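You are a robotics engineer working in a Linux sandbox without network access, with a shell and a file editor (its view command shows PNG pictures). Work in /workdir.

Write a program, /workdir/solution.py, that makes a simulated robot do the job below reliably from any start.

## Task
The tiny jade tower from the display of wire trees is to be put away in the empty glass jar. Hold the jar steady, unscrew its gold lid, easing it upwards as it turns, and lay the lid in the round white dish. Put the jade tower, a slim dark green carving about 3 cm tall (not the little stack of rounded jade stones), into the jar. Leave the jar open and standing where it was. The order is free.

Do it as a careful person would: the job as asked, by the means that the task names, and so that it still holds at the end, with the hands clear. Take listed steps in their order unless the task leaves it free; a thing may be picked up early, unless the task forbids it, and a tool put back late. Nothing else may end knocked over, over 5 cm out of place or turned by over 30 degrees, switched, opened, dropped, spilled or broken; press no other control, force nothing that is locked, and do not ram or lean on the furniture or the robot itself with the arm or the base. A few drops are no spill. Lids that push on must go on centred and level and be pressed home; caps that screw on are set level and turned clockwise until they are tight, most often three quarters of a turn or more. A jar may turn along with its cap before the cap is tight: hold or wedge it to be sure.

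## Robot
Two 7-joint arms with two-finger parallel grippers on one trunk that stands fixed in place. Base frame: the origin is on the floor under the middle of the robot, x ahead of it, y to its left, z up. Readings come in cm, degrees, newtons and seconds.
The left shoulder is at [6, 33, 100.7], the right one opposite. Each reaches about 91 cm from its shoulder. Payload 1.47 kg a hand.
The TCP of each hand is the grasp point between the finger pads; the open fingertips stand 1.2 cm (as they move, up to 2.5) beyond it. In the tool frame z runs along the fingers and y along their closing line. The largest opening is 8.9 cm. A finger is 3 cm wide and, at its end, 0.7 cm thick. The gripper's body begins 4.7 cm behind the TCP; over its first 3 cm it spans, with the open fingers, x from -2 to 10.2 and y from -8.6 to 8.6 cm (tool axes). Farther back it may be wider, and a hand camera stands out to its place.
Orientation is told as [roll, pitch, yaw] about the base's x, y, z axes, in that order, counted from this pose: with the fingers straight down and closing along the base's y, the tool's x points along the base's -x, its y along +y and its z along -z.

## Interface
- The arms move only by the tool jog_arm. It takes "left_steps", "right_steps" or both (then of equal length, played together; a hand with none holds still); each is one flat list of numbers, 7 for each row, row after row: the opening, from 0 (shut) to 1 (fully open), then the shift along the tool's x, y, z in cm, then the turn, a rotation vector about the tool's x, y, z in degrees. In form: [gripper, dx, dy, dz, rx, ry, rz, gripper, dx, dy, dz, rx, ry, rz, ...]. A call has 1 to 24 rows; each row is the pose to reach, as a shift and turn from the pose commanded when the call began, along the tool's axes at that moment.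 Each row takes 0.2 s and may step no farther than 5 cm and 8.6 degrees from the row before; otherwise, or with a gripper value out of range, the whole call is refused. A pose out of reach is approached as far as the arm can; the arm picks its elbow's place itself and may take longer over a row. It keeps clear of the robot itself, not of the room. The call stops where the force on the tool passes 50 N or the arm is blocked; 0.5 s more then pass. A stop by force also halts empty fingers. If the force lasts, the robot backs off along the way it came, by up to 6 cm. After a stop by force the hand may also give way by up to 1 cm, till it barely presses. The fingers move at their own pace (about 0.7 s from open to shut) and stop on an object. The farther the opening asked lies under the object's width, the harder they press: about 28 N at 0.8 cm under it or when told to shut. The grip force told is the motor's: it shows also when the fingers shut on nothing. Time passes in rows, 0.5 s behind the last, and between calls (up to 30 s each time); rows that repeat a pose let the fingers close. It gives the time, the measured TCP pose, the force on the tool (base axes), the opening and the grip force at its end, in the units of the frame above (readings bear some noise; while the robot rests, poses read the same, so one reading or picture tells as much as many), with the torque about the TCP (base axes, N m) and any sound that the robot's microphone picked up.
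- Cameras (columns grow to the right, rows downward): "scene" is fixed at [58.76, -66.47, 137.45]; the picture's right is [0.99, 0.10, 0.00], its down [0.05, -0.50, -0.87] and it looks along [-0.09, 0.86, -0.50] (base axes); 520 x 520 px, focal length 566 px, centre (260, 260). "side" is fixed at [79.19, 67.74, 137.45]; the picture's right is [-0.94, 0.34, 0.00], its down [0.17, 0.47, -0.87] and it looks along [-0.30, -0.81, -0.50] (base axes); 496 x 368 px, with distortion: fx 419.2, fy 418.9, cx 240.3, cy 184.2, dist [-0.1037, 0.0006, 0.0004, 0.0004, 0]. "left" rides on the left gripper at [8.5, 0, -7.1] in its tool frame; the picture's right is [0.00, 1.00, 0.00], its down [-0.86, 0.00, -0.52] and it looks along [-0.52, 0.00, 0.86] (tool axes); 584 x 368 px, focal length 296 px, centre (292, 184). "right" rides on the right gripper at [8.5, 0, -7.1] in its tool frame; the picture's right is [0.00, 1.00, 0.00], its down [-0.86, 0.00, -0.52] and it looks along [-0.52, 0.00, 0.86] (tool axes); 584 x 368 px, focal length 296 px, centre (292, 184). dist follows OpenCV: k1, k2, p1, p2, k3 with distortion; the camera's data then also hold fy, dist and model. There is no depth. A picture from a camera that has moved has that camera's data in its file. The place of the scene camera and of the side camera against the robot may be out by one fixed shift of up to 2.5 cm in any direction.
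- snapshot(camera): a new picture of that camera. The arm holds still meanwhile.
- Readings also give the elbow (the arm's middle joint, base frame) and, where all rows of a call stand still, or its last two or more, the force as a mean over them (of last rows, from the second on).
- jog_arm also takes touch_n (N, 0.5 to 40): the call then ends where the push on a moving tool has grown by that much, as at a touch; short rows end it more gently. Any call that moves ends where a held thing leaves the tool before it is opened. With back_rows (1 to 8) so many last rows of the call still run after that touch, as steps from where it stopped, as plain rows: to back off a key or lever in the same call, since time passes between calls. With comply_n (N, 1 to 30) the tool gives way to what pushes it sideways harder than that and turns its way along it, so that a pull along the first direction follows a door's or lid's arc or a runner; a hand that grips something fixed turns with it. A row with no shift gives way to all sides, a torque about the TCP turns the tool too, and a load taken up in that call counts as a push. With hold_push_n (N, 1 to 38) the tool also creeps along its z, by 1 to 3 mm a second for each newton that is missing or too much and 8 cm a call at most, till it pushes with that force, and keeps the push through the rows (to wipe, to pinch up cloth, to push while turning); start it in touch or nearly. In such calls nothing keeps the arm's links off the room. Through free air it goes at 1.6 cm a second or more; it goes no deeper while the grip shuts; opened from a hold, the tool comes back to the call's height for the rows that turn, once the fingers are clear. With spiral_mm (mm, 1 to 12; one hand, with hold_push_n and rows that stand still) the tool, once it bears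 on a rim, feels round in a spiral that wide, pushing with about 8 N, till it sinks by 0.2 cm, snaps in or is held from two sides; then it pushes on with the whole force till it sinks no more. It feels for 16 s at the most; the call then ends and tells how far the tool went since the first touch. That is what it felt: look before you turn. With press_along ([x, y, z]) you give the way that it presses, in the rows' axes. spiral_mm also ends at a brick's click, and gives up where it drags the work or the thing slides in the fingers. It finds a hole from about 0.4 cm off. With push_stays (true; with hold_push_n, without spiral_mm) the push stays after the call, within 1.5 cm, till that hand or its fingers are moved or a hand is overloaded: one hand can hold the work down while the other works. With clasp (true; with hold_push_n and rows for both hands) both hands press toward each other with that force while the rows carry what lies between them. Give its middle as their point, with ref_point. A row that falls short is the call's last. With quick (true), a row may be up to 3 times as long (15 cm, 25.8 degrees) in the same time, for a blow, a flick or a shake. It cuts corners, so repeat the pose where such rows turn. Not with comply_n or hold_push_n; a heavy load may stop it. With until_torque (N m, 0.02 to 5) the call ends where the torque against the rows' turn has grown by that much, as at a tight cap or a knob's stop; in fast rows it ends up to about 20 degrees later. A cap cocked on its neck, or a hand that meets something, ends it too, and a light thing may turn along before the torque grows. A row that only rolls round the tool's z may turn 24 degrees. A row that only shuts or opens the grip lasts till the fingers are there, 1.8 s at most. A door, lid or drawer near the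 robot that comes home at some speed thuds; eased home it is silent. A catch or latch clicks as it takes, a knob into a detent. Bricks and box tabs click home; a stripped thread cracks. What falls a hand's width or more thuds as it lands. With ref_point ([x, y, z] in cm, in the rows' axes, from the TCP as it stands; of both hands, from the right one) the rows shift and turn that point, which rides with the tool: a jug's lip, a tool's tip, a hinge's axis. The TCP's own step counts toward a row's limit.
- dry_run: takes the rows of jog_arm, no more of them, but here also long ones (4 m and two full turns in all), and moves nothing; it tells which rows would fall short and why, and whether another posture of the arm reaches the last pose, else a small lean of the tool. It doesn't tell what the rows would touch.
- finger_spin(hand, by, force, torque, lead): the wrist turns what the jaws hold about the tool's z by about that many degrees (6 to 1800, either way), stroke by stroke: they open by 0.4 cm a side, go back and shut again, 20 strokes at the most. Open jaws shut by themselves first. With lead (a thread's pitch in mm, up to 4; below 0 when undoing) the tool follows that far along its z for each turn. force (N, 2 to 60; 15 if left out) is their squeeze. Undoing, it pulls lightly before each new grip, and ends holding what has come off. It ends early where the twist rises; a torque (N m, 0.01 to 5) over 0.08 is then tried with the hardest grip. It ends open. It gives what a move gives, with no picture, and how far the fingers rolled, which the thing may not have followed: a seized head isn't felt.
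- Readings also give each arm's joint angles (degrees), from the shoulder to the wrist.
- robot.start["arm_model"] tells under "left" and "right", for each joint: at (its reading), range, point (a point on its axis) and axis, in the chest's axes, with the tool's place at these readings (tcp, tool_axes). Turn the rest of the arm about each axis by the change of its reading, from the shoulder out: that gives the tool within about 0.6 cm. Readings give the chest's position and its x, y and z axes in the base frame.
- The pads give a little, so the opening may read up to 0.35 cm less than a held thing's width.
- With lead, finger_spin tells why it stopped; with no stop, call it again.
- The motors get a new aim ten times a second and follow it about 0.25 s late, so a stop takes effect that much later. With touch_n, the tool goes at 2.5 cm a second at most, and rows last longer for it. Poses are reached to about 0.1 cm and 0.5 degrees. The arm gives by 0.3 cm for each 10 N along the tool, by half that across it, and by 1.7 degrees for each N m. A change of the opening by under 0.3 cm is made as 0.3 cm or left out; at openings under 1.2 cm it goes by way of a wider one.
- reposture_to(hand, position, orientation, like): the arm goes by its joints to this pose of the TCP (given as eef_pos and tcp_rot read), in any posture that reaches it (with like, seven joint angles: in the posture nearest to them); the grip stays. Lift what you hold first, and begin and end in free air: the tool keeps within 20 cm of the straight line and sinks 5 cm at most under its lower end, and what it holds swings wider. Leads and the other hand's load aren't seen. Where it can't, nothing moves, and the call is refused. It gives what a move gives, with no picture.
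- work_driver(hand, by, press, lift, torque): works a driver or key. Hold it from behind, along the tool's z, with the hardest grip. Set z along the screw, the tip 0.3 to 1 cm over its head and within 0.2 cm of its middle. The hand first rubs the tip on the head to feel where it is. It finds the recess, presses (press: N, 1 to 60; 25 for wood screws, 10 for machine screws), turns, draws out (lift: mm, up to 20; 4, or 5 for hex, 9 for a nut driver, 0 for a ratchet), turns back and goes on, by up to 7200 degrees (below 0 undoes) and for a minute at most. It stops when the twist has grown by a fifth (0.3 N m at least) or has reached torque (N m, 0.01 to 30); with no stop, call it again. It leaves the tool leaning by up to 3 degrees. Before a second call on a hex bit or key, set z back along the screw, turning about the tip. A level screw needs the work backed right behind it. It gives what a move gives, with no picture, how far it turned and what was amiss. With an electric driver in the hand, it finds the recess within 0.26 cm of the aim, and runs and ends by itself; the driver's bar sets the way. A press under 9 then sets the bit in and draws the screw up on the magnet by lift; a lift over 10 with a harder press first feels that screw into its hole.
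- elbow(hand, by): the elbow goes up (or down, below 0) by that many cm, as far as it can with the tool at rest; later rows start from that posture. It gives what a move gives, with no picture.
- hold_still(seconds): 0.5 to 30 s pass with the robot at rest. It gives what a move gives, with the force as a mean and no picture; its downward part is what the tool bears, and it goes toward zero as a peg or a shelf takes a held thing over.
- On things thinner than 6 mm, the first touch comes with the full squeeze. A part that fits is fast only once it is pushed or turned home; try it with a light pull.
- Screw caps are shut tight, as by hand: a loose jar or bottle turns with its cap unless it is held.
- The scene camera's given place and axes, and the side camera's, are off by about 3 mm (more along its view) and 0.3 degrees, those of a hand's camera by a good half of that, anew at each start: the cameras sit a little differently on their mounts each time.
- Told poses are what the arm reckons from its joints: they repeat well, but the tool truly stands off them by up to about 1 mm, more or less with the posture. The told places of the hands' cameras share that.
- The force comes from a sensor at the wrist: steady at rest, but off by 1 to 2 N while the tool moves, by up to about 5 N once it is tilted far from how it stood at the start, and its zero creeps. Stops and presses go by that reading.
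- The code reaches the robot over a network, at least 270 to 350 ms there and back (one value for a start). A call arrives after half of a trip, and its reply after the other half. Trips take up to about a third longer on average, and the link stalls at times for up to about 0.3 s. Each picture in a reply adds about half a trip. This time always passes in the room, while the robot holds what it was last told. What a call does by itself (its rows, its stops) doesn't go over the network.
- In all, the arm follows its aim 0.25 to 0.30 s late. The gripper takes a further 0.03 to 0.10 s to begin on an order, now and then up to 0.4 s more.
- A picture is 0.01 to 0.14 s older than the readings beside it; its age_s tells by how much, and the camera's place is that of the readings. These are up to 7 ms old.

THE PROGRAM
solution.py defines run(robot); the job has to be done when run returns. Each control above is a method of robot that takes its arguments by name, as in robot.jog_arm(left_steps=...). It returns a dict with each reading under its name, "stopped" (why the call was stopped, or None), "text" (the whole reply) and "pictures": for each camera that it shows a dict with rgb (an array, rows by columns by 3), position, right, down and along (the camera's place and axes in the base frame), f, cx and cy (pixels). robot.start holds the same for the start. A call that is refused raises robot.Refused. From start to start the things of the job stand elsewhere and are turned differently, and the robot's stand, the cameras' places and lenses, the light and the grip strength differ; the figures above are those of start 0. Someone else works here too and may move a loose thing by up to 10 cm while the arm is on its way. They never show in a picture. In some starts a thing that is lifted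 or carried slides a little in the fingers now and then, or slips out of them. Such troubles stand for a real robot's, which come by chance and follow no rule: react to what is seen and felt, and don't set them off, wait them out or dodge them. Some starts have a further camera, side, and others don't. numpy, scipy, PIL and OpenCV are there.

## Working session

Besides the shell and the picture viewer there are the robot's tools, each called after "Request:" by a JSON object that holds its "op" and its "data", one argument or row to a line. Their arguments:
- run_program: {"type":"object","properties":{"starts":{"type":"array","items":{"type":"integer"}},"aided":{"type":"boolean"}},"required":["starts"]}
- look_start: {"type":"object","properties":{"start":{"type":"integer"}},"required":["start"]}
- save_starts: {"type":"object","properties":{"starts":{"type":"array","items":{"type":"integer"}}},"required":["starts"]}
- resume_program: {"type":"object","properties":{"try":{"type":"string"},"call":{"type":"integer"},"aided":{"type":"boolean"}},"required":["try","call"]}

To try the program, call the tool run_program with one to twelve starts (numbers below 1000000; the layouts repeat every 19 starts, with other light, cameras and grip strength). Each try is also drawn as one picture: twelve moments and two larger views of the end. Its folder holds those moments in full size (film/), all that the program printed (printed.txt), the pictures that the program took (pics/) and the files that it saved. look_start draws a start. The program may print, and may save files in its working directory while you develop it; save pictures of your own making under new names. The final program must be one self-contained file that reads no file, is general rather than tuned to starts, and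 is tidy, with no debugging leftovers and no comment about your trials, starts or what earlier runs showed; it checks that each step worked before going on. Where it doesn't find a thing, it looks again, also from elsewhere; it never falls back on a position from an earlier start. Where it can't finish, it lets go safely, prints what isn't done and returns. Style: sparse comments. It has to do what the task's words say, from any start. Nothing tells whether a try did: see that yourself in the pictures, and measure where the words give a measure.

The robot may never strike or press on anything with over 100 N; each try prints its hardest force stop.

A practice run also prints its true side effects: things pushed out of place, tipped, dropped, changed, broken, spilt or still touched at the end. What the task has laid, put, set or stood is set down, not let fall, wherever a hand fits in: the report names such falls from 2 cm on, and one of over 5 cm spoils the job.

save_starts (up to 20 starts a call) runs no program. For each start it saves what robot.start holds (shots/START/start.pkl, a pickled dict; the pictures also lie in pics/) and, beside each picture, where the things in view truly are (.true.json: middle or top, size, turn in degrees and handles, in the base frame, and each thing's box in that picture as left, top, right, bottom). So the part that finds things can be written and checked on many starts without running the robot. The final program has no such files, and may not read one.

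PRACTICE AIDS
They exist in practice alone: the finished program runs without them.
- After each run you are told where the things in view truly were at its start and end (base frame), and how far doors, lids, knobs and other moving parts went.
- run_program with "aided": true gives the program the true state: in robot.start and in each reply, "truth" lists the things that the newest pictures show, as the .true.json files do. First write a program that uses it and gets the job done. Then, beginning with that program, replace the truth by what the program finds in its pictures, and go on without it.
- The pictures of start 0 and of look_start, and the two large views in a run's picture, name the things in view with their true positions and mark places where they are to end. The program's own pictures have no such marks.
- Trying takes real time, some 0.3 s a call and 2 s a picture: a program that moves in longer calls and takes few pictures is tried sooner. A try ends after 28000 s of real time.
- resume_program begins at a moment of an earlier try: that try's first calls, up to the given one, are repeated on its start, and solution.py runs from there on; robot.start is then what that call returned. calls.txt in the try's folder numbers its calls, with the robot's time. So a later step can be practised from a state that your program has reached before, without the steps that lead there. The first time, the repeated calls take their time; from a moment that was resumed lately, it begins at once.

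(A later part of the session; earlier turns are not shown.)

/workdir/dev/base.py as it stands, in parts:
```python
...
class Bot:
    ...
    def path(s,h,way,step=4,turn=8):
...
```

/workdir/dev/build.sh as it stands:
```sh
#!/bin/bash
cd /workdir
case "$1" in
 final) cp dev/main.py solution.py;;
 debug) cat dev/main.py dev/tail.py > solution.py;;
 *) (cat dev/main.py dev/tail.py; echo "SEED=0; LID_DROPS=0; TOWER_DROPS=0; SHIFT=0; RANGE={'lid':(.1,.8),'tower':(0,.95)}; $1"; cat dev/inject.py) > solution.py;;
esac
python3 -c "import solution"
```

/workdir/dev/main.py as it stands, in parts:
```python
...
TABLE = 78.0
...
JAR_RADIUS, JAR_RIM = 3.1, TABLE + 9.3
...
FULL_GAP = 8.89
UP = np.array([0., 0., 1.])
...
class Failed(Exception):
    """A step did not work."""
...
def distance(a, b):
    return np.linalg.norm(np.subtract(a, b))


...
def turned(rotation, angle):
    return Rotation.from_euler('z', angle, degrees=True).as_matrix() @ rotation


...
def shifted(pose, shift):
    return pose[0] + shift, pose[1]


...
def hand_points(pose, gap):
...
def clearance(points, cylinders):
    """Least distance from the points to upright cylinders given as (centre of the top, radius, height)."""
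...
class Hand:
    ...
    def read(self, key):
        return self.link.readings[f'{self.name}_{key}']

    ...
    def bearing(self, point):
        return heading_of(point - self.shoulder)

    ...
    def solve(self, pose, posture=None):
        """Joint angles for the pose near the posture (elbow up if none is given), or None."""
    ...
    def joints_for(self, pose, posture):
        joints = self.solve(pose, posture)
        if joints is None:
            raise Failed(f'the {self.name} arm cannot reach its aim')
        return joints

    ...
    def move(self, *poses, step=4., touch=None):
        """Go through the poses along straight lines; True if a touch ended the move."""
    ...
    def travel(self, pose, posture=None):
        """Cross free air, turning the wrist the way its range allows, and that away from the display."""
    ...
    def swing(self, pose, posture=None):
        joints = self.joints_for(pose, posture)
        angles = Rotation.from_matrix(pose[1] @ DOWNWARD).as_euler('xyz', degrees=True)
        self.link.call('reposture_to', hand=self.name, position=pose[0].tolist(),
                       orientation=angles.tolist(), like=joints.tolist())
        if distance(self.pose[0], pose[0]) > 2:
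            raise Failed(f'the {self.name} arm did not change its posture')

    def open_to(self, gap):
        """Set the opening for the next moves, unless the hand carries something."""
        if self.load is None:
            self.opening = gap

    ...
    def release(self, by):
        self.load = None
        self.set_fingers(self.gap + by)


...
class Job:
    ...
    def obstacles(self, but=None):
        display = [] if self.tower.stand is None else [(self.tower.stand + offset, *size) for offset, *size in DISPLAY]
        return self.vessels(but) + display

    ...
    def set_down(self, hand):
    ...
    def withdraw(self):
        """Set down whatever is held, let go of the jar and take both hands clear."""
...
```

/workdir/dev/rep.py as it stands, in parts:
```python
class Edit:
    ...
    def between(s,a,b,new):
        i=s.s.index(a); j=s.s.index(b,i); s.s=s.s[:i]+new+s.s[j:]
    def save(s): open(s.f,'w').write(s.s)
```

View /workdir/runs/019_start135/film.png

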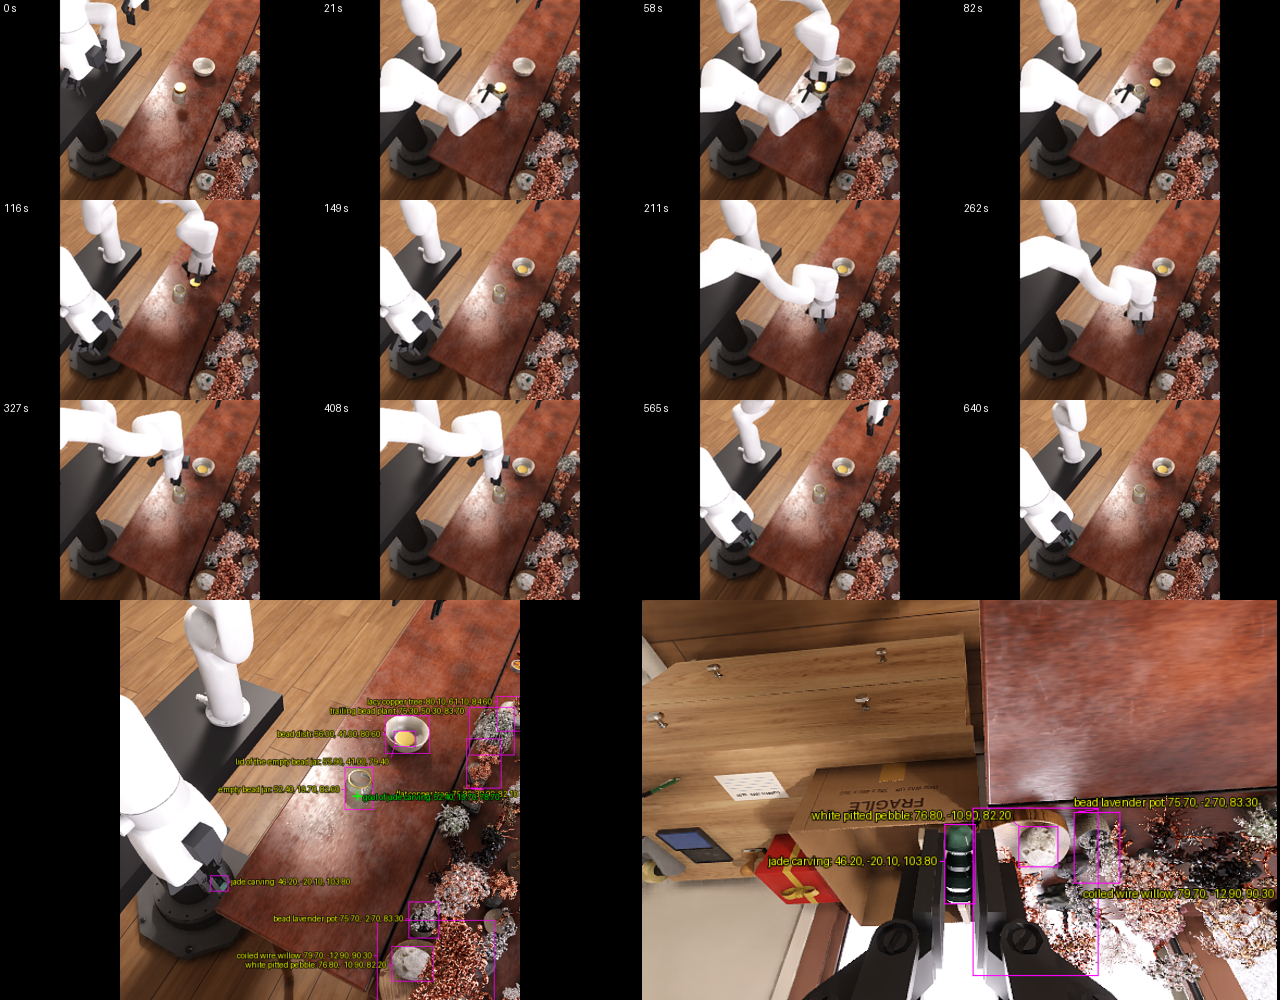

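```bash
cd /workdir && cat > solution.py <<'EOF'
def run(robot):
    def show(r): print(r['time_s'], r['right_eef_pos'], r['right_tcp_rot'], r['right_joint angles'], r['right_elbow'], r.get('stopped'))
    show(robot.start)
    for by in (5, 15, 30):
        try:
            r = robot.elbow(hand='right', by=by); show(r); print(r['text'][:300])
        except robot.Refused as e:
            print('refused', e)
EOF
sed -n 120,130p runs/019_start134/calls.txt | cut -c1-120; awk '/^[0-9]+ /{n=$1} n>=125 && n<=194' runs/019_start130/notes.txt | grep -v snapshot | sed -E -e 's/put_lid_away\///; s/put_tower_away\///; s/ jog_arm//; s/\/move / /' -e 's/ (jar|dish|lid)=\[[^]]*\],[0-9]*//g' -e 's/ F \[[^]]*\]//' | cut -c1-200; cat dev/rep.py
```

```text
120 244.5 s jog_arm
121 246.7 s jog_arm
122 247.5 s jog_arm
123 248.5 s jog_arm
124 254.4 s jog_arm
125 259.3 s jog_arm
126 261.0 s jog_arm
127 261.4 s snapshot
128 263.3 s jog_arm
129 263.6 s snapshot
130 269.7 s jog_arm
125 t=257.8 find_tower/views_of/travel r [56.39, 0.45, 94.9] [0.0, -9.6, 56.6] gap 8.88 q [50.1, 21.5, -20.9, 95.8, 14.1, 56.0, 147.3] 
127 t=259.7 find_tower/views_of/travel r [45.71, 0.45, 95.06] [-0.1, -10.5, 55.3] gap 8.88 q [58.3, 3.6, -19.5, 118.7, 5.4, 47.9, 160.4] 
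      find: True [57.74 10.87 78.8 ] [-0.41 -0.88  0.26]
129 t=265.9 pick_tower/approach/approach/make_way_for/park/travel r [45.89, -10.19, 100.78] [0.2, 11.3, -147.3] gap 8.88 q [61.5, -13.5, -29.6, 125.7, -8.1, 55.0, 3.2] 
130 t=271.2 pick_tower/approach/approach/make_way_for/park/travel r [46.03, -19.97, 105.97] [0.1, -14.8, -4.9] gap 8.88 q [80.3, -34.6, -45.7, 125.4, -35.9, 71.6, -128.3] 
131 t=275.8 pick_tower/approach/approach/travel l [58.05, 10.99, 93.92] [0.1, -14.9, 155.1] gap 4.72 q [11.8, 34.2, 16.4, 73.6, -8.5, 88.4, 3.3] 
      sight: True
133 t=280.8 pick_tower/approach/approach l [57.95, 10.83, 85.95] [0.1, -14.9, 155.1] gap 4.72 q [10.5, 37.8, 17.6, 81.5, -10.5, 77.4, 4.8] stopped in row 10 (left hand): the force on the tool changed 
134 t=282.1 pick_tower/approach/approach/back_off/rise l [57.88, 10.78, 93.81] [0.1, -14.9, 155.1] gap 4.72 q [11.0, 34.3, 18.0, 73.8, -9.3, 88.3, 4.0] 
135 t=286.8 pick_tower/approach/approach/find_tower/views_of/make_way_for/park/travel l [48.09, 55.86, 106.09] [0.0, 0.2, -95.0] gap 8.88 q [-18.2, -0.3, -10.2, 101.8, -0.3, 78.3, 56.7] 
136 t=289.1 pick_tower/approach/approach/find_tower/views_of/travel r [51.14, 2.35, 95.04] [-0.1, -10.0, 26.3] gap 8.88 q [74.6, 17.1, -39.7, 105.4, 11.4, 51.9, -175.4] 
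138 t=295.1 pick_tower/approach/approach/find_tower/views_of/travel r [51.64, 1.99, 96.95] [-1.3, 7.4, -131.4] gap 8.88 q [88.1, 27.3, -62.5, 98.2, 30.9, 64.6, -31.4] 
139 t=300.4 pick_tower/approach/approach/find_tower/views_of/travel r [52.24, 1.46, 95.03] [0.0, -10.1, 85.5] gap 8.88 q [92.6, 45.3, -80.5, 96.7, 55.9, 77.2, 96.8] 
      find: True [57.57 10.59 79.09] [-0.48 -0.84  0.26]
141 t=306.8 pick_tower/approach/approach/make_way_for/park/travel r [48.33, -11.86, 101.85] [-11.2, 6.1, -111.6] gap 8.88 q [81.4, 4.6, -62.7, 105.7, 16.3, 77.5, -54.8] 
142 t=310.8 pick_tower/approach/approach/make_way_for/park/travel r [46.03, -20.08, 106.07] [0.1, -15.1, -5.1] gap 8.88 q [83.7, -37.0, -47.4, 125.3, -38.8, 73.4, -125.9] 
143 t=315.0 pick_tower/approach/approach/travel l [57.82, 10.38, 93.78] [0.1, -30.0, 150.1] gap 4.67 q [22.2, 64.1, 13.5, 22.3, -13.7, 124.2, -3.2] 
      sight: True
145 t=320.0 pick_tower/approach/approach l [58.04, 10.36, 84.43] [0.0, -30.2, 149.7] gap 4.67 q [19.1, 58.0, 12.7, 49.2, -11.8, 104.0, -1.3] 
      sight: True
147 t=322.5 pick_tower/take_flat l [58.04, 10.33, 81.68] [0.0, -29.8, 150.2] gap 4.67 q [18.6, 58.5, 12.6, 52.9, -11.7, 99.5, -0.5] 
148 t=324.7 pick_tower/take_flat l [57.92, 10.35, 80.77] [0.0, -29.8, 150.2] gap 4.67 q [18.5, 58.6, 12.5, 54.1, -11.7, 98.1, -0.4] stopped in row 7 (left hand): the force on the tool changed by as mu
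149 t=325.7 pick_tower/take_flat l [57.91, 10.34, 81.13] [0.0, -29.8, 150.2] gap 4.67 q [18.5, 58.3, 12.5, 54.0, -11.7, 98.5, -0.4] 
150 t=327.7 pick_tower/take_flat/grasp/set_fingers l [57.95, 10.33, 81.17] [0.0, -30.0, 150.2] gap 3.16 q [18.6, 58.9, 12.5, 53.0, -11.7, 99.2, -0.5] 
151 t=330.1 pick_tower/take_flat l [57.72, 10.47, 94.11] [0.0, -30.1, 150.2] gap 3.16 q [23.1, 64.3, 9.3, 21.0, -10.5, 124.9, -4.1] 
152 t=331.1 drop_tower/approach l [57.74, 10.46, 94.12] [0.0, -30.1, 150.2] gap 3.16 q [23.1, 64.3, 9.3, 21.1, -10.5, 124.8, -4.1] 
153 t=332.7 drop_tower/approach/set_fingers l [57.74, 10.46, 94.12] [0.0, -30.1, 150.2] gap 3.76 q [23.0, 63.5, 9.2, 22.6, -10.2, 124.2, -4.0] 
154 t=334.4 drop_tower/approach/set_fingers l [57.74, 10.46, 94.12] [0.0, -30.1, 150.2] gap 0.0 q [23.0, 63.5, 9.2, 22.6, -10.2, 124.2, -4.0] 
155 t=335.6 withdraw/back_off/rise l [57.73, 10.44, 94.22] [0.0, -30.0, 150.2] gap 0.0 q [23.0, 62.5, 8.3, 24.2, -9.5, 123.5, -4.1] 
156 t=339.8 withdraw/park/travel l [48.1, 56.08, 105.96] [0.1, -0.4, -95.1] gap 8.88 q [-12.6, 0.2, -16.3, 101.4, 0.4, 78.5, 55.9] 
157 t=343.2 tower_in_jar/overlook/approach/approach/travel r [59.52, 10.1, 95.97] [-0.3, -0.1, -25.2] gap 8.88 q [51.9, 59.0, -42.1, 35.2, 34.9, 93.3, -125.7] 
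      match: open jar 0.60 [53.55 12.96 86.  ]
159 t=345.6 tower_in_jar/overlook/approach/approach/travel r [58.4, 10.69, 95.83] [0.3, -0.1, -25.1] gap 8.88 q [56.5, 55.3, -43.2, 43.8, 34.3, 89.5, -126.6] 
      match: open jar 0.74 [53.5  13.01 86.  ]
      area 0.00
161 t=348.4 find_tower/views_of/travel r [51.04, 1.95, 95.0] [-0.1, -9.8, 25.9] gap 8.88 q [75.0, 16.7, -40.3, 105.9, 11.2, 51.9, -175.2] 
163 t=354.5 find_tower/views_of/travel r [51.64, 1.64, 97.04] [-1.4, 7.5, -131.5] gap 8.88 q [88.9, 27.3, -63.7, 98.7, 31.3, 64.6, -31.9] 
164 t=359.8 find_tower/views_of/travel r [52.22, 1.08, 95.01] [-0.1, -9.8, 84.8] gap 8.88 q [93.0, 45.3, -81.0, 97.4, 55.7, 76.9, 97.2] 
      find: True [48.95  7.95 78.54] [-0.97  0.26  0.  ]
166 t=366.1 pick_tower/approach/approach/travel r [49.4, 5.44, 96.92] [20.3, -16.7, -116.8] gap 2.76 q [87.2, 42.1, -55.5, 77.0, 8.2, 82.4, -29.6] 
167 t=370.0 pick_tower/approach/approach/travel r [48.31, 8.15, 93.83] [-0.2, -40.2, -14.8] gap 2.76 q [100.2, 24.5, -51.2, 110.6, -28.3, 41.6, -91.4] 
      sight: False
169 t=371.5 pick_tower/approach/approach/back_off/rise r [48.31, 8.15, 93.99] [-0.2, -40.2, -14.8] gap 2.76 q [100.3, 24.3, -51.3, 110.6, -28.4, 41.7, -91.5] 
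170 t=373.9 pick_tower/approach/approach/find_tower/views_of/travel r [42.5, -0.79, 94.97] [0.3, -9.9, 27.8] gap 8.88 q [89.3, -3.3, -46.5, 125.2, -6.3, 47.5, -161.3] 
172 t=376.0 pick_tower/approach/approach/find_tower/views_of/travel r [38.45, 10.54, 95.01] [-0.3, -10.0, 12.2] gap 8.88 q [96.6, 13.0, -43.8, 110.1, 2.6, 53.2, -139.5] 
      find: True [48.89  7.75 78.83] [ 0.94 -0.34  0.  ]
174 t=382.3 pick_tower/approach/approach/travel r [45.34, 8.68, 97.0] [32.0, 15.6, -136.2] gap 2.81 q [119.7, 40.9, -76.6, 105.0, 7.4, 52.5, 8.0] 
175 t=385.1 pick_tower/approach/approach/travel r [48.13, 8.03, 93.84] [0.1, 45.0, 160.1] gap 2.81 q [121.8, 61.2, -82.9, 109.3, 25.3, 43.6, 59.0] 
      sight: True
177 t=390.2 pick_tower/approach/approach r [48.05, 8.04, 84.32] [0.1, 45.0, 160.2] gap 2.81 q [118.2, 66.6, -72.8, 111.7, 29.6, 34.8, 62.9] 
      sight: True
179 t=392.6 pick_tower/take_flat r [48.14, 8.06, 81.49] [0.1, 45.0, 160.2] gap 2.81 q [116.7, 68.6, -69.8, 111.3, 30.7, 32.4, 64.2] 
180 t=394.5 pick_tower/take_flat r [48.07, 8.14, 80.84] [0.1, 45.0, 160.2] gap 2.81 q [116.4, 69.1, -69.1, 111.2, 30.9, 32.0, 64.6] stopped in row 5 (right hand): the force on the tool changed by as m
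181 t=395.5 pick_tower/take_flat r [48.05, 8.14, 81.08] [0.1, 45.0, 160.3] gap 2.81 q [116.5, 68.9, -69.3, 111.2, 30.8, 32.1, 64.5] 
182 t=397.1 pick_tower/take_flat/grasp/set_fingers r [48.05, 8.13, 81.07] [0.1, 45.0, 160.2] gap 1.16 q [116.5, 68.9, -69.3, 111.2, 30.8, 32.1, 64.5] 
183 t=399.4 pick_tower/take_flat r [47.99, 8.04, 94.09] [0.0, 44.9, 159.7] gap 1.16 q [121.9, 59.8, -82.6, 109.4, 23.2, 43.6, 60.5] 
184 t=405.1 drop_tower/approach/approach/travel r [47.32, 7.75, 96.97] [16.1, -20.2, -42.9] gap 1.16 q [98.8, 16.8, -52.6, 110.0, -9.8, 44.0, -84.5] 
185 t=408.1 drop_tower/approach/approach/travel r [51.66, 12.21, 94.37] [0.0, -33.3, 24.0] gap 1.16 q [81.6, 21.3, -37.5, 111.9, -2.6, 20.3, -152.3] 
      match: open jar 0.73 [53.55 13.01 86.  ]
187 t=410.6 drop_tower/approach/approach r [51.75, 12.19, 91.51] [-0.3, -32.9, 24.2] gap 1.16 q [79.6, 24.1, -35.3, 112.8, -1.7, 17.2, -152.2] 
      match: open jar 0.68 [53.55 13.01 86.  ]
189 t=413.3 drop_tower r [51.76, 12.24, 90.23] [-0.3, -32.9, 24.1] gap 1.16 q [78.6, 25.4, -34.2, 113.2, -1.4, 15.5, -152.1] stopped in row 7 (right hand): the force on the tool changed by as much as 
190 t=414.7 drop_tower/release/set_fingers r [51.76, 12.24, 90.24] [0.2, -32.6, 23.9] gap 1.64 q [77.9, 25.2, -33.5, 113.1, -0.9, 15.7, -152.6] 
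191 t=416.0 drop_tower/rise r [51.69, 12.16, 96.21] [0.2, -32.8, 24.0] gap 1.64 q [79.5, 19.0, -35.3, 110.4, -5.0, 23.7, -151.4] 
192 t=419.0 tower_in_jar/overlook/approach/approach/travel r [58.81, 11.62, 96.09] [0.0, -0.2, -16.1] gap 8.88 q [47.8, 58.8, -26.5, 31.0, 22.3, 92.8, -129.5] 
      match: open jar 0.72 [53.5  12.96 86.  ]
      area 1.85
194 t=422.2 withdraw/park/travel r [46.03, -19.93, 105.94] [0.1, -14.8, -4.9] gap 8.88 q [66.0, -28.4, -36.4, 126.4, -27.3, 66.7, -135.1] 
class Edit:
    def __init__(s,f='/workdir/dev/main.py'): s.f=f; s.s=open(f).read()
    def __call__(s,a,b,n=1):
        assert s.s.count(a)==n,(a,s.s.count(a)); s.s=s.s.replace(a,b)
    def between(s,a,b,new):
        i=s.s.index(a); j=s.s.index(b,i); s.s=s.s[:i]+new+s.s[j:]
    def save(s): open(s.f,'w').write(s.s)
```

Request:
{"op": "resume_program", "data": {
  "try": "019_start134",
  "call": 126
}}

```text
start 134: the program ran to its end; ended at 265 s after 3 calls; force stops 0; side effects: none; picture: runs/020_start134/film.png
truly, at the start (base frame, cm): empty bead jar middle [46.9, 26.9, 82.6], turned -99.0 degrees; bead dish middle [56.5, 45.0, 80.6], turned -114.0 degrees; jade carving middle [77.0, -5.8, 85.4], turned -90.0 degrees; lid of the empty bead jar middle [46.9, 26.9, 86.9], turned -99.0 degrees
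truly, at the end (base frame, cm): empty bead jar middle [46.8, 26.8, 82.6], turned -99.0 degrees; bead dish middle [56.5, 45.0, 80.6], turned -114.0 degrees; jade carving middle [57.4, -11.6, 78.6], turned -40.0 degrees; white pitted pebble middle [76.8, -5.9, 82.2], turned -90.0 degrees; lid of the empty bead jar middle [56.5, 44.9, 79.4], turned 52.0 degrees; coiled wire willow middle [79.7, -7.9, 90.3], turned -90.0 degrees; bead lavender pot middle [75.7, 2.3, 83.3], turned -90.0 degrees; trailing bead plant middle [75.3, 55.3, 83.7], turned -90.0 degrees; amber chip tree middle [79.4, 8.1, 86.2], turned -90.0 degrees; garnet chip tree middle [76.2, 15.9, 82.1], turned -90.0 degrees; flat copper tree middle [75.8, 43.9, 82.1], turned -90.0 degrees; lacy copper tree middle [80.1, 66.1, 84.6], turned -90.0 degrees; blue crystal tree middle [87.8, 2.1, 84.6], turned -90.0 degrees; mixed chip tree middle [86.0, 53.3, 84.3], turned -90.0 degrees; little copper tree middle [76.1, 34.6, 82.0], turned -90.0 degrees; purple bead wisteria middle [93.9, -7.6, 85.0], turned -90.0 degrees
261.0 [51.27, -12.41, 95.01] [0.1, -10.0, 13.0] [115.9, -13.3, -87.1, 122.4, -20.7, 50.1, -153.1] [13.5, -36.61, 129.29] None
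262.3 [51.22, -12.34, 94.97] [0.1, -10.2, 13.0] [111.4, -6.2, -84.6, 123.2, -11.3, 47.9, -159.9] [11.78, -33.59, 129.89] None
time_s: 262.3
left_eef_pos: [48.15, 55.9, 106.08]
left_tcp_rot: [0.0, 0.1, -95.2]
left_contact_force: [-0.1, 0.4, 0.5]
left_torque: [-0.06, -0.02, -0.01]
left_finger_gap: 8.83
left_gripper_force: 0.0
left_joint angles: [-35.9, 0.0, 7.4, 101.5, -0.1, 78.4, 56.4]
left_elbow: [10.56, 35.5, 130.0]
right
263.4 [51.22, -12.34, 94.97] [0.2, -10.2, 13.0] [111.4, -6.2, -84.6, 123.2, -11.3, 47.9, -159.8] [11.88, -33.6, 129.91] None
time_s: 263.4
left_eef_pos: [48.15, 55.9, 106.09]
left_tcp_rot: [0.0, 0.1, -95.2]
left_contact_force: [-0.1, 0.1, 0.2]
left_torque: [-0.02, -0.01, -0.01]
left_finger_gap: 8.83
left_gripper_force: 0.0
left_joint angles: [-35.9, 0.0, 7.4, 101.5, -0.1, 78.4, 56.3]
left_elbow: [10.56, 35.5, 130.0]
right
264.6 [51.22, -12.34, 94.97] [0.2, -10.2, 13.0] [111.4, -6.2, -84.6, 123.2, -11.3, 47.9, -159.8] [11.88, -33.6, 129.91] None
time_s: 264.6
left_eef_pos: [48.15, 55.9, 106.09]
left_tcp_rot: [0.0, 0.1, -95.2]
left_contact_force: [-0.1, 0.1, 0.5]
left_torque: [-0.02, -0.02, -0.01]
left_finger_gap: 8.83
left_gripper_force: 0.0
left_joint angles: [-35.9, 0.0, 7.4, 101.5, -0.1, 78.4, 56.3]
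left_elbow: [10.56, 35.5, 130.0]
right
```

```bash
cd /workdir && grep -h "drop_tower/move" runs/01[5-9]_start*/notes.txt | sed -E -e 's/ q \[[^]]*\]//; s/jog_arm put_tower_away\/drop_tower\/move//' | cut -c1-130 | sort -t'[' -k2,2 | awk '{print}' | head -70
```

```text
73 t=135.0  r [39.36, 26.37, 89.82] [-0.3, -32.9, 40.6] gap 1.29 F [0.2, -0.1, 0.6] 
73 t=136.3  r [39.67, 26.53, 89.95] [-0.2, -33.0, 40.3] gap 1.25 F [-0.2, -0.1, 0.4] 
73 t=139.5  r [40.18, 13.94, 89.78] [0.2, -33.1, 33.3] gap 1.29 F [-1.1, -0.3, 0.9] 
73 t=134.4  r [40.27, 20.65, 89.9] [0.3, -32.7, 36.9] gap 1.23 F [0.2, 0.4, -0.4] 
121 t=227.4  r [40.44, 20.82, 89.47] [0.3, -32.9, 37.0] gap 1.2 F [-0.5, 0.7, 0.5] 
73 t=134.2  r [40.56, 14.2, 89.94] [-0.1, -33.5, 33.6] gap 1.29 F [0.3, 0.2, -0.2] 
83 t=149.1  r [40.67, 14.16, 89.82] [-0.4, -33.0, 33.3] gap 1.28 F [0.1, -0.8, 0.0] 
72 t=139.8  r [42.21, 2.02, 89.8] [-0.1, -33.0, 23.9] gap 1.27 F [-0.1, 0.0, -0.2] 
72 t=138.1  r [42.27, 7.7, 89.9] [0.0, -33.1, 27.7] gap 1.25 F [-0.6, -1.1, 0.8] 
350 t=651.9  l [42.95, 9.0, 89.64] [0.0, -33.1, -53.0] gap 1.17 F [1.4, 0.8, -0.1] 
75 t=144.2  r [45.95, 26.53, 89.84] [0.4, -32.9, 35.4] gap 1.28 F [-0.4, -1.7, -0.6] 
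72 t=143.2  r [46.01, 26.33, 89.96] [-0.4, -33.1, 35.9] gap 1.29 F [0.9, -1.2, -1.4] 
73 t=141.0  r [46.33, -13.22, 89.89] [0.1, -33.0, 5.3] gap 1.29 F [-0.8, -1.2, 1.3] 
72 t=143.6  r [46.54, -13.24, 89.98] [0.1, -32.9, 5.7] gap 1.27 F [-0.1, 0.1, 0.2] 
135 t=281.4  r [46.57, -13.32, 89.09] [-0.1, -33.2, 6.2] gap 1.2 F [0.1, 0.1, 0.6] 
83 t=159.0  r [46.98, -13.08, 89.76] [0.0, -33.1, 5.2] gap 1.29 F [0.0, -0.6, 0.1] 
73 t=143.7  r [50.1, 10.92, 89.88] [-0.3, -32.8, 25.0] gap 1.29 F [-0.3, -0.4, 0.8] 
73 t=143.1  r [50.95, 18.99, 89.9] [0.1, -32.9, 28.8] gap 1.28 F [1.2, -0.5, 1.7] 
137 t=282.0  r [51.26, 19.14, 90.97] [0.0, -32.9, 28.6] gap 1.22 F [0.4, -0.1, -0.6] stopped in row 7 (right hand): the force on t
189 t=413.3  r [51.76, 12.24, 90.23] [-0.3, -32.9, 24.1] gap 1.16 F [-0.2, -0.9, -0.1] stopped in row 7 (right hand): the force on
73 t=144.3  r [51.79, 0.32, 89.88] [-0.1, -33.0, 15.6] gap 1.29 F [0.8, 0.0, 0.0] 
73 t=145.8  r [51.97, -2.93, 89.85] [-0.1, -33.0, 12.9] gap 1.28 F [0.3, -0.3, 0.0] 
72 t=137.9  r [52.35, 0.63, 89.82] [0.0, -32.8, 15.8] gap 1.28 F [0.4, -0.2, 0.3] 
73 t=141.4  r [53.57, 12.05, 89.94] [0.0, -33.3, 23.1] gap 1.29 F [-0.4, -0.1, 0.4] 
73 t=140.9  r [54.02, 10.85, 89.81] [-0.1, -33.2, 21.9] gap 1.3 F [0.2, 1.0, 0.2] 
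73 t=137.5  r [54.07, 10.77, 89.9] [0.0, -33.1, 22.0] gap 1.23 F [-0.2, -0.1, 1.5] 
82 t=155.9  r [54.36, -3.56, 90.16] [0.2, -33.1, 11.0] gap 1.25 F [-0.2, -0.1, 0.0] stopped in row 9 (right hand): the force on th
72 t=147.7  r [54.61, -3.67, 89.91] [0.2, -32.6, 11.0] gap 1.24 F [0.3, 0.0, 0.2] 
72 t=139.2  r [55.72, 11.98, 89.94] [0.1, -32.8, 22.5] gap 1.24 F [0.2, 0.3, 0.0] 
73 t=140.4  r [57.49, 24.49, 89.82] [-0.1, -33.0, 28.1] gap 1.25 F [0.3, 0.2, -0.3] 
149 t=320.4  r [60.03, -8.32, 90.18] [0.1, -33.2, 4.6] gap 3.2 F [-0.3, 0.5, 0.1] stopped in row 8 (right hand): the force on the 
74 t=138.2  r [60.36, -8.31, 89.88] [-0.2, -33.3, 4.4] gap 1.28 F [-0.3, -1.2, -1.1] 
72 t=144.6  r [60.83, -8.34, 89.87] [0.0, -33.3, 3.9] gap 1.28 F [0.8, -1.6, -0.8] 
72 t=140.5  r [62.26, 15.15, 89.82] [-0.1, -33.3, 20.0] gap 1.24 F [0.1, 0.0, 0.3] 
73 t=140.9  r [63.88, 1.92, 90.02] [-0.1, -33.0, 10.6] gap 1.28 F [0.4, 0.2, 0.3] stopped in row 9 (right hand): the force on the 
73 t=144.6  r [64.18, 2.16, 89.85] [0.1, -33.0, 10.8] gap 1.29 F [-0.1, 0.2, -0.2] 
79 t=143.3  r [64.29, 2.23, 89.83] [0.3, -33.2, 10.2] gap 1.26 F [0.3, -1.0, 0.3] 
```

```bash
cd /workdir/dev && cp main.py main_before_feel.py && python3 - <<'EOF'
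from rep import Edit
rep=Edit()
rep('''    @property
    def heading(self):
''','''    @property
    def joints(self):
        return np.array(self.read('joint angles'))

    @property
    def heading(self):
''')
rep("goal, joints = self.joints_for(pose, posture), np.array(self.read('joint angles'))","goal, joints = self.joints_for(pose, posture), self.joints")
rep("def joints_for(self, pose, posture):","def joints_for(self, pose, posture=None):")
rep('''    def rise(self, z):
''','''    def feel(self, pose, step, touch):
        """Move until a touch that a second go confirms; True if there was one."""
        for _ in range(4):
            before = self.pose[0]
            if not self.move(pose, step=step, touch=touch):
                return False
            if distance(before, self.pose[0]) < .3:
                break
        return True

    def rise(self, z):
''')
rep('''            hand.move(self.ready)
            hand.swing(hand.rest)
        else:
            hand.open_to(FULL_GAP)
            hand.travel(hand.rest)
''','''            hand.move(self.ready)
        else:
            hand.open_to(FULL_GAP)
            hand.travel(hand.rest)
        # Long turns of the wrist also drag the arm out of its posture.
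        if abs(hand.joints - hand.joints_for(hand.rest)).max() > 25:
            hand.swing(hand.rest)
''')
rep('''        if hand.move(pose, step=.5, touch=2):
            raise Failed('the fingers came down on something')
        hand.move(shifted(pose, -1.6 * UP), step=.2, touch=2)
''','''        if hand.feel(pose, step=.5, touch=2):
            raise Failed('the fingers came down on something')
        hand.feel(shifted(pose, -1.6 * UP), step=.2, touch=2)
''')
rep("if not left.move(shifted(pose, -UP), step=.3, touch=2.5)","if not left.feel(shifted(pose, -UP), step=.3, touch=2.5)")
rep("        hand.move(pose, step=.3, touch=1.5)\n","        hand.feel(pose, step=.3, touch=1.5)\n")
rep.between("    def set_down(self, hand):","    def withdraw(self):",'''    def set_down(self, hand):
        hand.rise(JAR_RIM + 6)
        position, rotation = hand.pose
        options = []
        for x, y in product((50, 56, 62), range(0, 50, 4)):
            spot = np.array([x, y, TABLE + 1.])
            facing = turned(rotation, hand.bearing(spot) - 30 - hand.heading)
            pose = spot - facing @ hand.load, facing
            room = clearance(hand_points(pose, hand.gap + 1), self.obstacles())
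            options.append((distance(spot, position) / 10 - min(room, 5), spot, pose))
        for _, spot, pose in sorted(options, key=lambda option: option[0]):
            if hand.solve(pose) is not None and hand.solve(shifted(pose, 14 * UP)) is not None:
                hand.travel(shifted(pose, 14 * UP))
                hand.move(shifted(pose, 3 * UP))
                hand.feel(shifted(pose, -UP), step=.3, touch=2)
                hand.release(1)
                if self.tower.stand is not None:
                    self.tower.at = spot
                return
        raise Failed(f'the {hand.name} hand has nowhere to set down what it holds')

''')
rep.save()
EOF
cd /workdir && python3 - <<'EOF'
import sys,pickle,glob,re,numpy as np
sys.path.insert(0,'dev')
import main as M
class R: pass
r=R(); r.start=pickle.load(open(sorted(glob.glob('shots/*/start.pkl'))[0],'rb'))
j=M.Job(r)
for h in (j.left,j.right): print(h.name,np.round(h.joints_for(h.rest),1))
EOF
grep -h "withdraw/park" runs/018_start11[2-6]/notes.txt | sed -E 's/ F \[[^]]*\]//' | cut -c1-170
```

```text
left [-2.870e+01 -1.000e-01 -0.000e+00  1.017e+02  0.000e+00  7.840e+01
  5.630e+01]
right [  17.8  -22.2    2.9  127.7   -6.1   61.1 -152.1]
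46 t=94.7 jog_arm withdraw/park/travel/move l [47.95, 55.98, 105.99] [-0.1, 0.2, -95.2] gap 8.88 q [-16.0, -0.3, -12.5, 102.0, -0.3, 78.3, 56.3] 
50 t=101.8 jog_arm withdraw/park/move r [47.99, -2.05, 102.95] [0.0, 80.2, -119.2] gap 8.88 q [31.8, -12.0, -5.7, 144.2, 126.5, 43.6, -143.7] 
51 t=105.5 reposture_to withdraw/park/swing r [46.07, -20.08, 105.95] [0.0, -15.0, -5.0] gap 8.88 q [18.2, -22.2, 2.4, 127.8, -6.3, 60.9, -152.1] 
77 t=146.8 jog_arm withdraw/park/travel/move r [46.03, -20.01, 106.01] [0.1, -15.0, -4.7] gap 8.83 q [26.9, -22.3, -4.9, 127.7, -9.7, 61.4, -149.5] 
46 t=96.6 jog_arm withdraw/park/travel/move l [48.08, 56.03, 106.04] [-0.1, 0.1, -95.2] gap 8.89 q [4.4, 0.1, -33.0, 101.5, -0.1, 78.5, 56.2] 
50 t=103.7 jog_arm withdraw/park/move r [47.95, -1.92, 103.08] [-0.4, 80.1, -119.1] gap 8.85 q [29.8, -12.1, -3.8, 144.1, 125.6, 44.1, -142.7] 
51 t=107.4 reposture_to withdraw/park/swing r [46.02, -20.0, 106.02] [0.0, -15.0, -5.2] gap 8.85 q [17.1, -22.2, 3.4, 127.6, -5.9, 61.1, -152.1] 
78 t=148.1 jog_arm withdraw/park/travel/move r [45.9, -20.05, 105.9] [0.2, -14.8, -4.9] gap 8.85 q [35.6, -22.9, -12.2, 127.7, -13.1, 62.0, -146.5] 
48 t=98.5 jog_arm withdraw/park/travel/move l [48.03, 56.02, 105.95] [0.2, -0.1, -94.8] gap 8.84 q [-3.7, -0.2, -25.0, 101.9, 0.1, 78.1, 56.4] 
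52 t=105.1 jog_arm withdraw/park/move r [47.99, -1.94, 103.03] [1.1, 80.2, -118.0] gap 8.88 q [31.8, -12.0, -5.7, 144.0, 126.3, 43.6, -143.7] 
53 t=108.7 reposture_to withdraw/park/swing r [46.0, -20.03, 106.05] [0.2, -15.2, -4.9] gap 8.88 q [18.7, -22.4, 2.0, 127.9, -6.4, 60.9, -152.0] 
79 t=146.1 jog_arm withdraw/park/travel/move r [45.97, -20.03, 105.95] [0.1, -15.3, -4.8] gap 8.88 q [18.5, -22.5, 2.2, 128.3, -6.4, 60.5, -152.0] 
48 t=97.7 jog_arm withdraw/park/travel/move l [48.01, 56.07, 105.99] [-0.1, 0.1, -95.0] gap 8.83 q [-27.0, 0.0, -1.7, 101.7, -0.1, 78.3, 56.3] 
52 t=104.5 jog_arm withdraw/park/move r [48.04, -2.0, 102.99] [-0.4, 80.1, -119.4] gap 8.9 q [30.1, -11.9, -4.1, 144.0, 126.0, 44.1, -143.1] 
53 t=108.3 reposture_to withdraw/park/swing r [46.01, -19.99, 105.99] [0.1, -15.2, -4.9] gap 8.9 q [17.8, -22.4, 2.8, 127.9, -6.1, 60.7, -152.2] 
80 t=155.3 jog_arm withdraw/park/travel/move r [45.93, -20.1, 105.72] [0.2, -14.9, -5.1] gap 8.9 q [38.7, -23.2, -14.9, 128.0, -14.6, 61.9, -145.2] 
46 t=96.3 jog_arm withdraw/park/travel/move l [48.09, 55.91, 105.98] [0.1, -0.1, -94.7] gap 8.88 q [-17.9, -0.1, -10.7, 101.7, 0.1, 78.3, 56.7] 
50 t=103.5 jog_arm withdraw/park/move r [47.96, -2.03, 102.95] [0.3, 80.1, -118.8] gap 8.88 q [31.2, -12.1, -5.1, 144.2, 126.3, 43.8, -143.6] 
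51 t=107.1 reposture_to withdraw/park/swing r [46.04, -19.92, 106.01] [0.3, -15.0, -5.0] gap 8.88 q [18.6, -22.2, 2.2, 127.7, -6.2, 60.9, -152.0] 
78 t=154.4 jog_arm withdraw/park/travel/move r [46.11, -19.93, 105.87] [0.0, -14.7, -4.8] gap 8.88 q [28.1, -21.8, -5.9, 127.4, -10.1, 61.6, -149.0] 
```

```bash
cd /workdir/dev && python3 - <<'EOF'
from rep import Edit
rep=Edit()
rep("        # Long turns of the wrist also drag the arm out of its posture.\n","        # Holding the jar, or a long turn of the wrist, leaves the arm in another posture.\n")
rep.save()
EOF
cd /workdir && dev/build.sh "LID_DROPS=0; TOWER_DROPS=3; SEED=7" && echo built
```

```text
built
```

Request:
{"op": "run_program", "data": {
  "starts": [134,135,136,137,138,139],
  "aided": true
}}

```text
start 134: the program ran to its end; ended at 292 s after 146 calls; force stops 0; side effects: none; picture: runs/021_start134/film.png
truly, at the start (base frame, cm): empty bead jar middle [46.9, 26.9, 82.6], turned -99.0 degrees; bead dish middle [56.5, 45.0, 80.6], turned -114.0 degrees; jade carving middle [77.0, -5.8, 85.4], turned -90.0 degrees; lid of the empty bead jar middle [46.9, 26.9, 86.9], turned -99.0 degrees
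truly, at the end (base frame, cm): empty bead jar middle [46.8, 26.8, 82.6], turned -99.0 degrees; bead dish middle [56.4, 45.0, 80.6], turned -114.0 degrees; jade carving middle [45.4, 26.7, 79.0], turned -3.0 degrees; lid of the empty bead jar middle [56.4, 44.9, 79.4], turned -179.0 degrees; trailing bead plant middle [75.3, 55.3, 83.7], turned -90.0 degrees; flat copper tree middle [75.8, 43.9, 82.1], turned -90.0 degrees; white pitted pebble middle [76.8, -5.9, 82.2], turned -90.0 degrees; lacy copper tree middle [80.1, 66.1, 84.6], turned -90.0 degrees; coiled wire willow middle [79.7, -7.9, 90.3], turned -90.0 degrees; mixed chip tree middle [86.0, 53.3, 84.3], turned -90.0 degrees; little copper tree middle [76.1, 34.6, 82.0], turned -90.0 degrees; bead lavender pot middle [75.7, 2.3, 83.3], turned -90.0 degrees
INJECT drop tower 0.03 [68.18 -5.   93.46]
Problem: the right hand lost what it held.
Problem: the right hand lost what it held.
INJECT drop tower 0.16 [46.62 16.66 94.02]
Problem: the right hand lost what it held.
Done: the lid is in the dish and the tower in the jar.

start 135: the program ran to its end; ended at 329 s after 150 calls; force stops 0; side effects: none; picture: runs/021_start135/film.png
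truly, at the start (base frame, cm): empty bead jar middle [52.4, 19.7, 82.6], turned 151.0 degrees; bead dish middle [56.1, 41.0, 80.6], turned -129.0 degrees; jade carving middle [77.0, -10.8, 85.4], turned -90.0 degrees; lid of the empty bead jar middle [52.4, 19.7, 86.9], turned 151.0 degrees
truly, at the end (base frame, cm): empty bead jar middle [52.4, 19.7, 82.6], turned 151.0 degrees; bead dish middle [55.9, 40.9, 80.6], turned -129.0 degrees; jade carving middle [53.1, 20.4, 79.0], turned 118.0 degrees; lid of the empty bead jar middle [55.9, 41.0, 79.4], turned 72.0 degrees; trailing bead plant middle [75.3, 50.3, 83.7], turned -90.0 degrees; white pitted pebble middle [76.8, -10.9, 82.2], turned -90.0 degrees; lacy copper tree middle [80.1, 61.1, 84.6], turned -90.0 degrees; flat copper tree middle [75.8, 38.9, 82.1], turned -90.0 degrees; coiled wire willow middle [79.7, -12.9, 90.3], turned -90.0 degrees; bead lavender pot middle [75.7, -2.7, 83.3], turned -90.0 degrees
INJECT drop tower 0.93 [52.54 17.15 95.29]
Problem: the right hand lost what it held.
INJECT drop tower 0.14 [53.99 -0.86 93.82]
Problem: the right hand lost what it held.
INJECT drop tower 0.33 [52.55  4.51 94.07]
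Problem: the right hand lost what it held.
Done: the lid is in the dish and the tower in the jar.

start 136: the program ran to its end; ended at 594 s after 342 calls; force stops 0; side effects: jade tower on the floor; picture: runs/021_start136/film.png
truly, at the start (base frame, cm): empty bead jar middle [53.1, 0.9, 82.6], turned -83.0 degrees; bead dish middle [67.4, 24.3, 80.6], turned -95.0 degrees; jade carving middle [82.0, -5.8, 85.4], turned -90.0 degrees; lid of the empty bead jar middle [53.1, 0.9, 86.9], turned -83.0 degrees
truly, at the end (base frame, cm): empty bead jar middle [53.0, 0.9, 82.6], turned -83.0 degrees; bead dish middle [67.1, 24.3, 80.6], turned -96.0 degrees; jade carving middle [39.2, -11.5, 0.6], turned -168.0 degrees; trailing bead plant middle [80.3, 55.3, 83.7], turned -90.0 degrees; flat copper tree middle [80.8, 43.9, 82.1], turned -90.0 degrees
INJECT drop tower 0.69 [58.7  -1.22 94.54]
Problem: the right hand lost what it held.
INJECT drop tower 0.2 [51.86 -5.78 93.98]
Problem: the right hand lost what it held.
Problem: the tower was not found.
Problem: the tower was not found.
Problem: the tower was not found.
Problem: the tower was not found.
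Problem: the tower was not found.
Not done: the tower is not in the jar.

start 137: the program ran to its end; ended at 318 s after 148 calls; force stops 0; side effects: none; picture: runs/021_start137/film.png
truly, at the start (base frame, cm): empty bead jar middle [56.3, 12.3, 82.6], turned 141.0 degrees; bead dish middle [45.6, 32.4, 80.6], turned 132.0 degrees; jade carving middle [77.0, -5.8, 85.4], turned -90.0 degrees; lid of the empty bead jar middle [56.3, 12.3, 86.9], turned 141.0 degrees
truly, at the end (base frame, cm): empty bead jar middle [56.5, 12.2, 82.6], turned 140.0 degrees; bead dish middle [45.6, 32.4, 80.6], turned 132.0 degrees; jade carving middle [56.2, 12.4, 79.0], turned -78.0 degrees; lid of the empty bead jar middle [45.6, 32.4, 79.4], turned 55.0 degrees; trailing bead plant middle [75.3, 55.3, 83.7], turned -90.0 degrees; flat copper tree middle [75.8, 43.9, 82.1], turned -90.0 degrees; lacy copper tree middle [80.1, 66.1, 84.6], turned -90.0 degrees; white pitted pebble middle [76.8, -5.9, 82.2], turned -90.0 degrees; coiled wire willow middle [79.7, -7.9, 90.3], turned -90.0 degrees; mixed chip tree middle [86.0, 53.3, 84.3], turned -90.0 degrees; little copper tree middle [76.1, 34.6, 82.0], turned -90.0 degrees; bead lavender pot middle [75.7, 2.3, 83.3], turned -90.0 degrees
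INJECT drop tower 0.1 [67.73 -3.96 93.47]
Problem: the right hand lost what it held.
INJECT drop tower 0.86 [56.88  9.91 94.58]
Problem: the right hand lost what it held.
INJECT drop tower 0.15 [58.55  5.69 93.81]
Problem: the right hand lost what it held.
Done: the lid is in the dish and the tower in the jar.

start 138: the program ran to its end; ended at 345 s after 180 calls; force stops 0; side effects: none; picture: runs/021_start138/film.png
truly, at the start (base frame, cm): empty bead jar middle [40.4, 27.3, 82.6], turned -1.0 degrees; bead dish middle [48.1, 46.9, 80.6], turned 163.0 degrees; jade carving middle [77.0, -0.8, 85.4], turned -90.0 degrees; lid of the empty bead jar middle [40.4, 27.3, 86.9], turned -1.0 degrees; white pitted pebble middle [76.8, -0.9, 82.2], turned -90.0 degrees; bead lavender pot middle [75.7, 7.3, 83.3], turned -90.0 degrees; coiled wire willow middle [79.7, -2.9, 90.3], turned -90.0 degrees; amber chip tree middle [79.4, 13.1, 86.2], turned -90.0 degrees
truly, at the end (base frame, cm): empty bead jar middle [40.5, 27.2, 82.6], turned -2.0 degrees; bead dish middle [47.9, 46.7, 80.6], turned 162.0 degrees; jade carving middle [41.2, 26.9, 79.0], turned 65.0 degrees; lid of the empty bead jar middle [47.9, 46.7, 79.4], turned -85.0 degrees; trailing bead plant middle [75.3, 60.3, 83.7], turned -90.0 degrees; flat copper tree middle [75.8, 48.9, 82.1], turned -90.0 degrees; little copper tree middle [76.1, 39.6, 82.0], turned -90.0 degrees; lacy copper tree middle [80.1, 71.1, 84.6], turned -90.0 degrees; mixed chip tree middle [86.0, 58.3, 84.3], turned -90.0 degrees; white pitted pebble middle [76.8, -0.9, 82.2], turned -90.0 degrees; small bead plant middle [74.2, 31.4, 81.5], turned -90.0 degrees; coiled wire willow middle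 [79.7, -2.9, 90.3], turned -90.0 degrees
INJECT drop tower 0.3 [60.07  7.4  93.83]
Problem: the right hand lost what it held.
INJECT drop tower 0.66 [46.44 20.87 94.26]
Problem: the right hand lost what it held.
Problem: the right hand lost what it held.
INJECT drop tower 0.18 [48.41 19.44 93.83]
Problem: the right hand lost what it held.
Problem: the left hand closed to 0.0 cm, not 1.3 cm.
Problem: the left arm was stopped: stopped in row 2 (left hand): the held thing left the tool; the commanded pose is now the measured one.
Done: the lid is in the dish and the tower in the jar.

start 139: the program ran to its end; ended at 229 s after 105 calls; force stops 0; side effects: none; picture: runs/021_start139/film.png
truly, at the start (base frame, cm): empty bead jar middle [65.6, 2.4, 82.6], turned -34.0 degrees; bead dish middle [48.1, 25.6, 80.6], turned 40.0 degrees; jade carving middle [77.0, -5.8, 85.4], turned -90.0 degrees; lid of the empty bead jar middle [65.6, 2.4, 86.9], turned -34.0 degrees
truly, at the end (base frame, cm): empty bead jar middle [65.8, 2.3, 82.6], turned -35.0 degrees; bead dish middle [48.2, 25.7, 80.6], turned 39.0 degrees; jade carving middle [66.9, 3.0, 79.0], turned -13.0 degrees; trailing bead plant middle [75.3, 55.3, 83.7], turned -90.0 degrees; flat copper tree middle [75.8, 43.9, 82.1], turned -90.0 degrees; lid of the empty bead jar middle [48.2, 25.7, 79.4], turned -117.0 degrees; lacy copper tree middle [80.1, 66.1, 84.6], turned -90.0 degrees; white pitted pebble middle [76.8, -5.9, 82.2], turned -90.0 degrees; coiled wire willow middle [79.7, -7.9, 90.3], turned -90.0 degrees; mixed chip tree middle [86.0, 53.3, 84.3], turned -90.0 degrees; little copper tree middle [76.1, 34.6, 82.0], turned -90.0 degrees; bead lavender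 pot middle [75.7, 2.3, 83.3], turned -90.0 degrees
INJECT drop tower 0.41 [67.15 -2.58 94.12]
Problem: the right hand lost what it held.
INJECT drop tower 0.91 [65.44  1.45 95.1 ]
Problem: the right hand lost what it held.
Done: the lid is in the dish and the tower in the jar.
```

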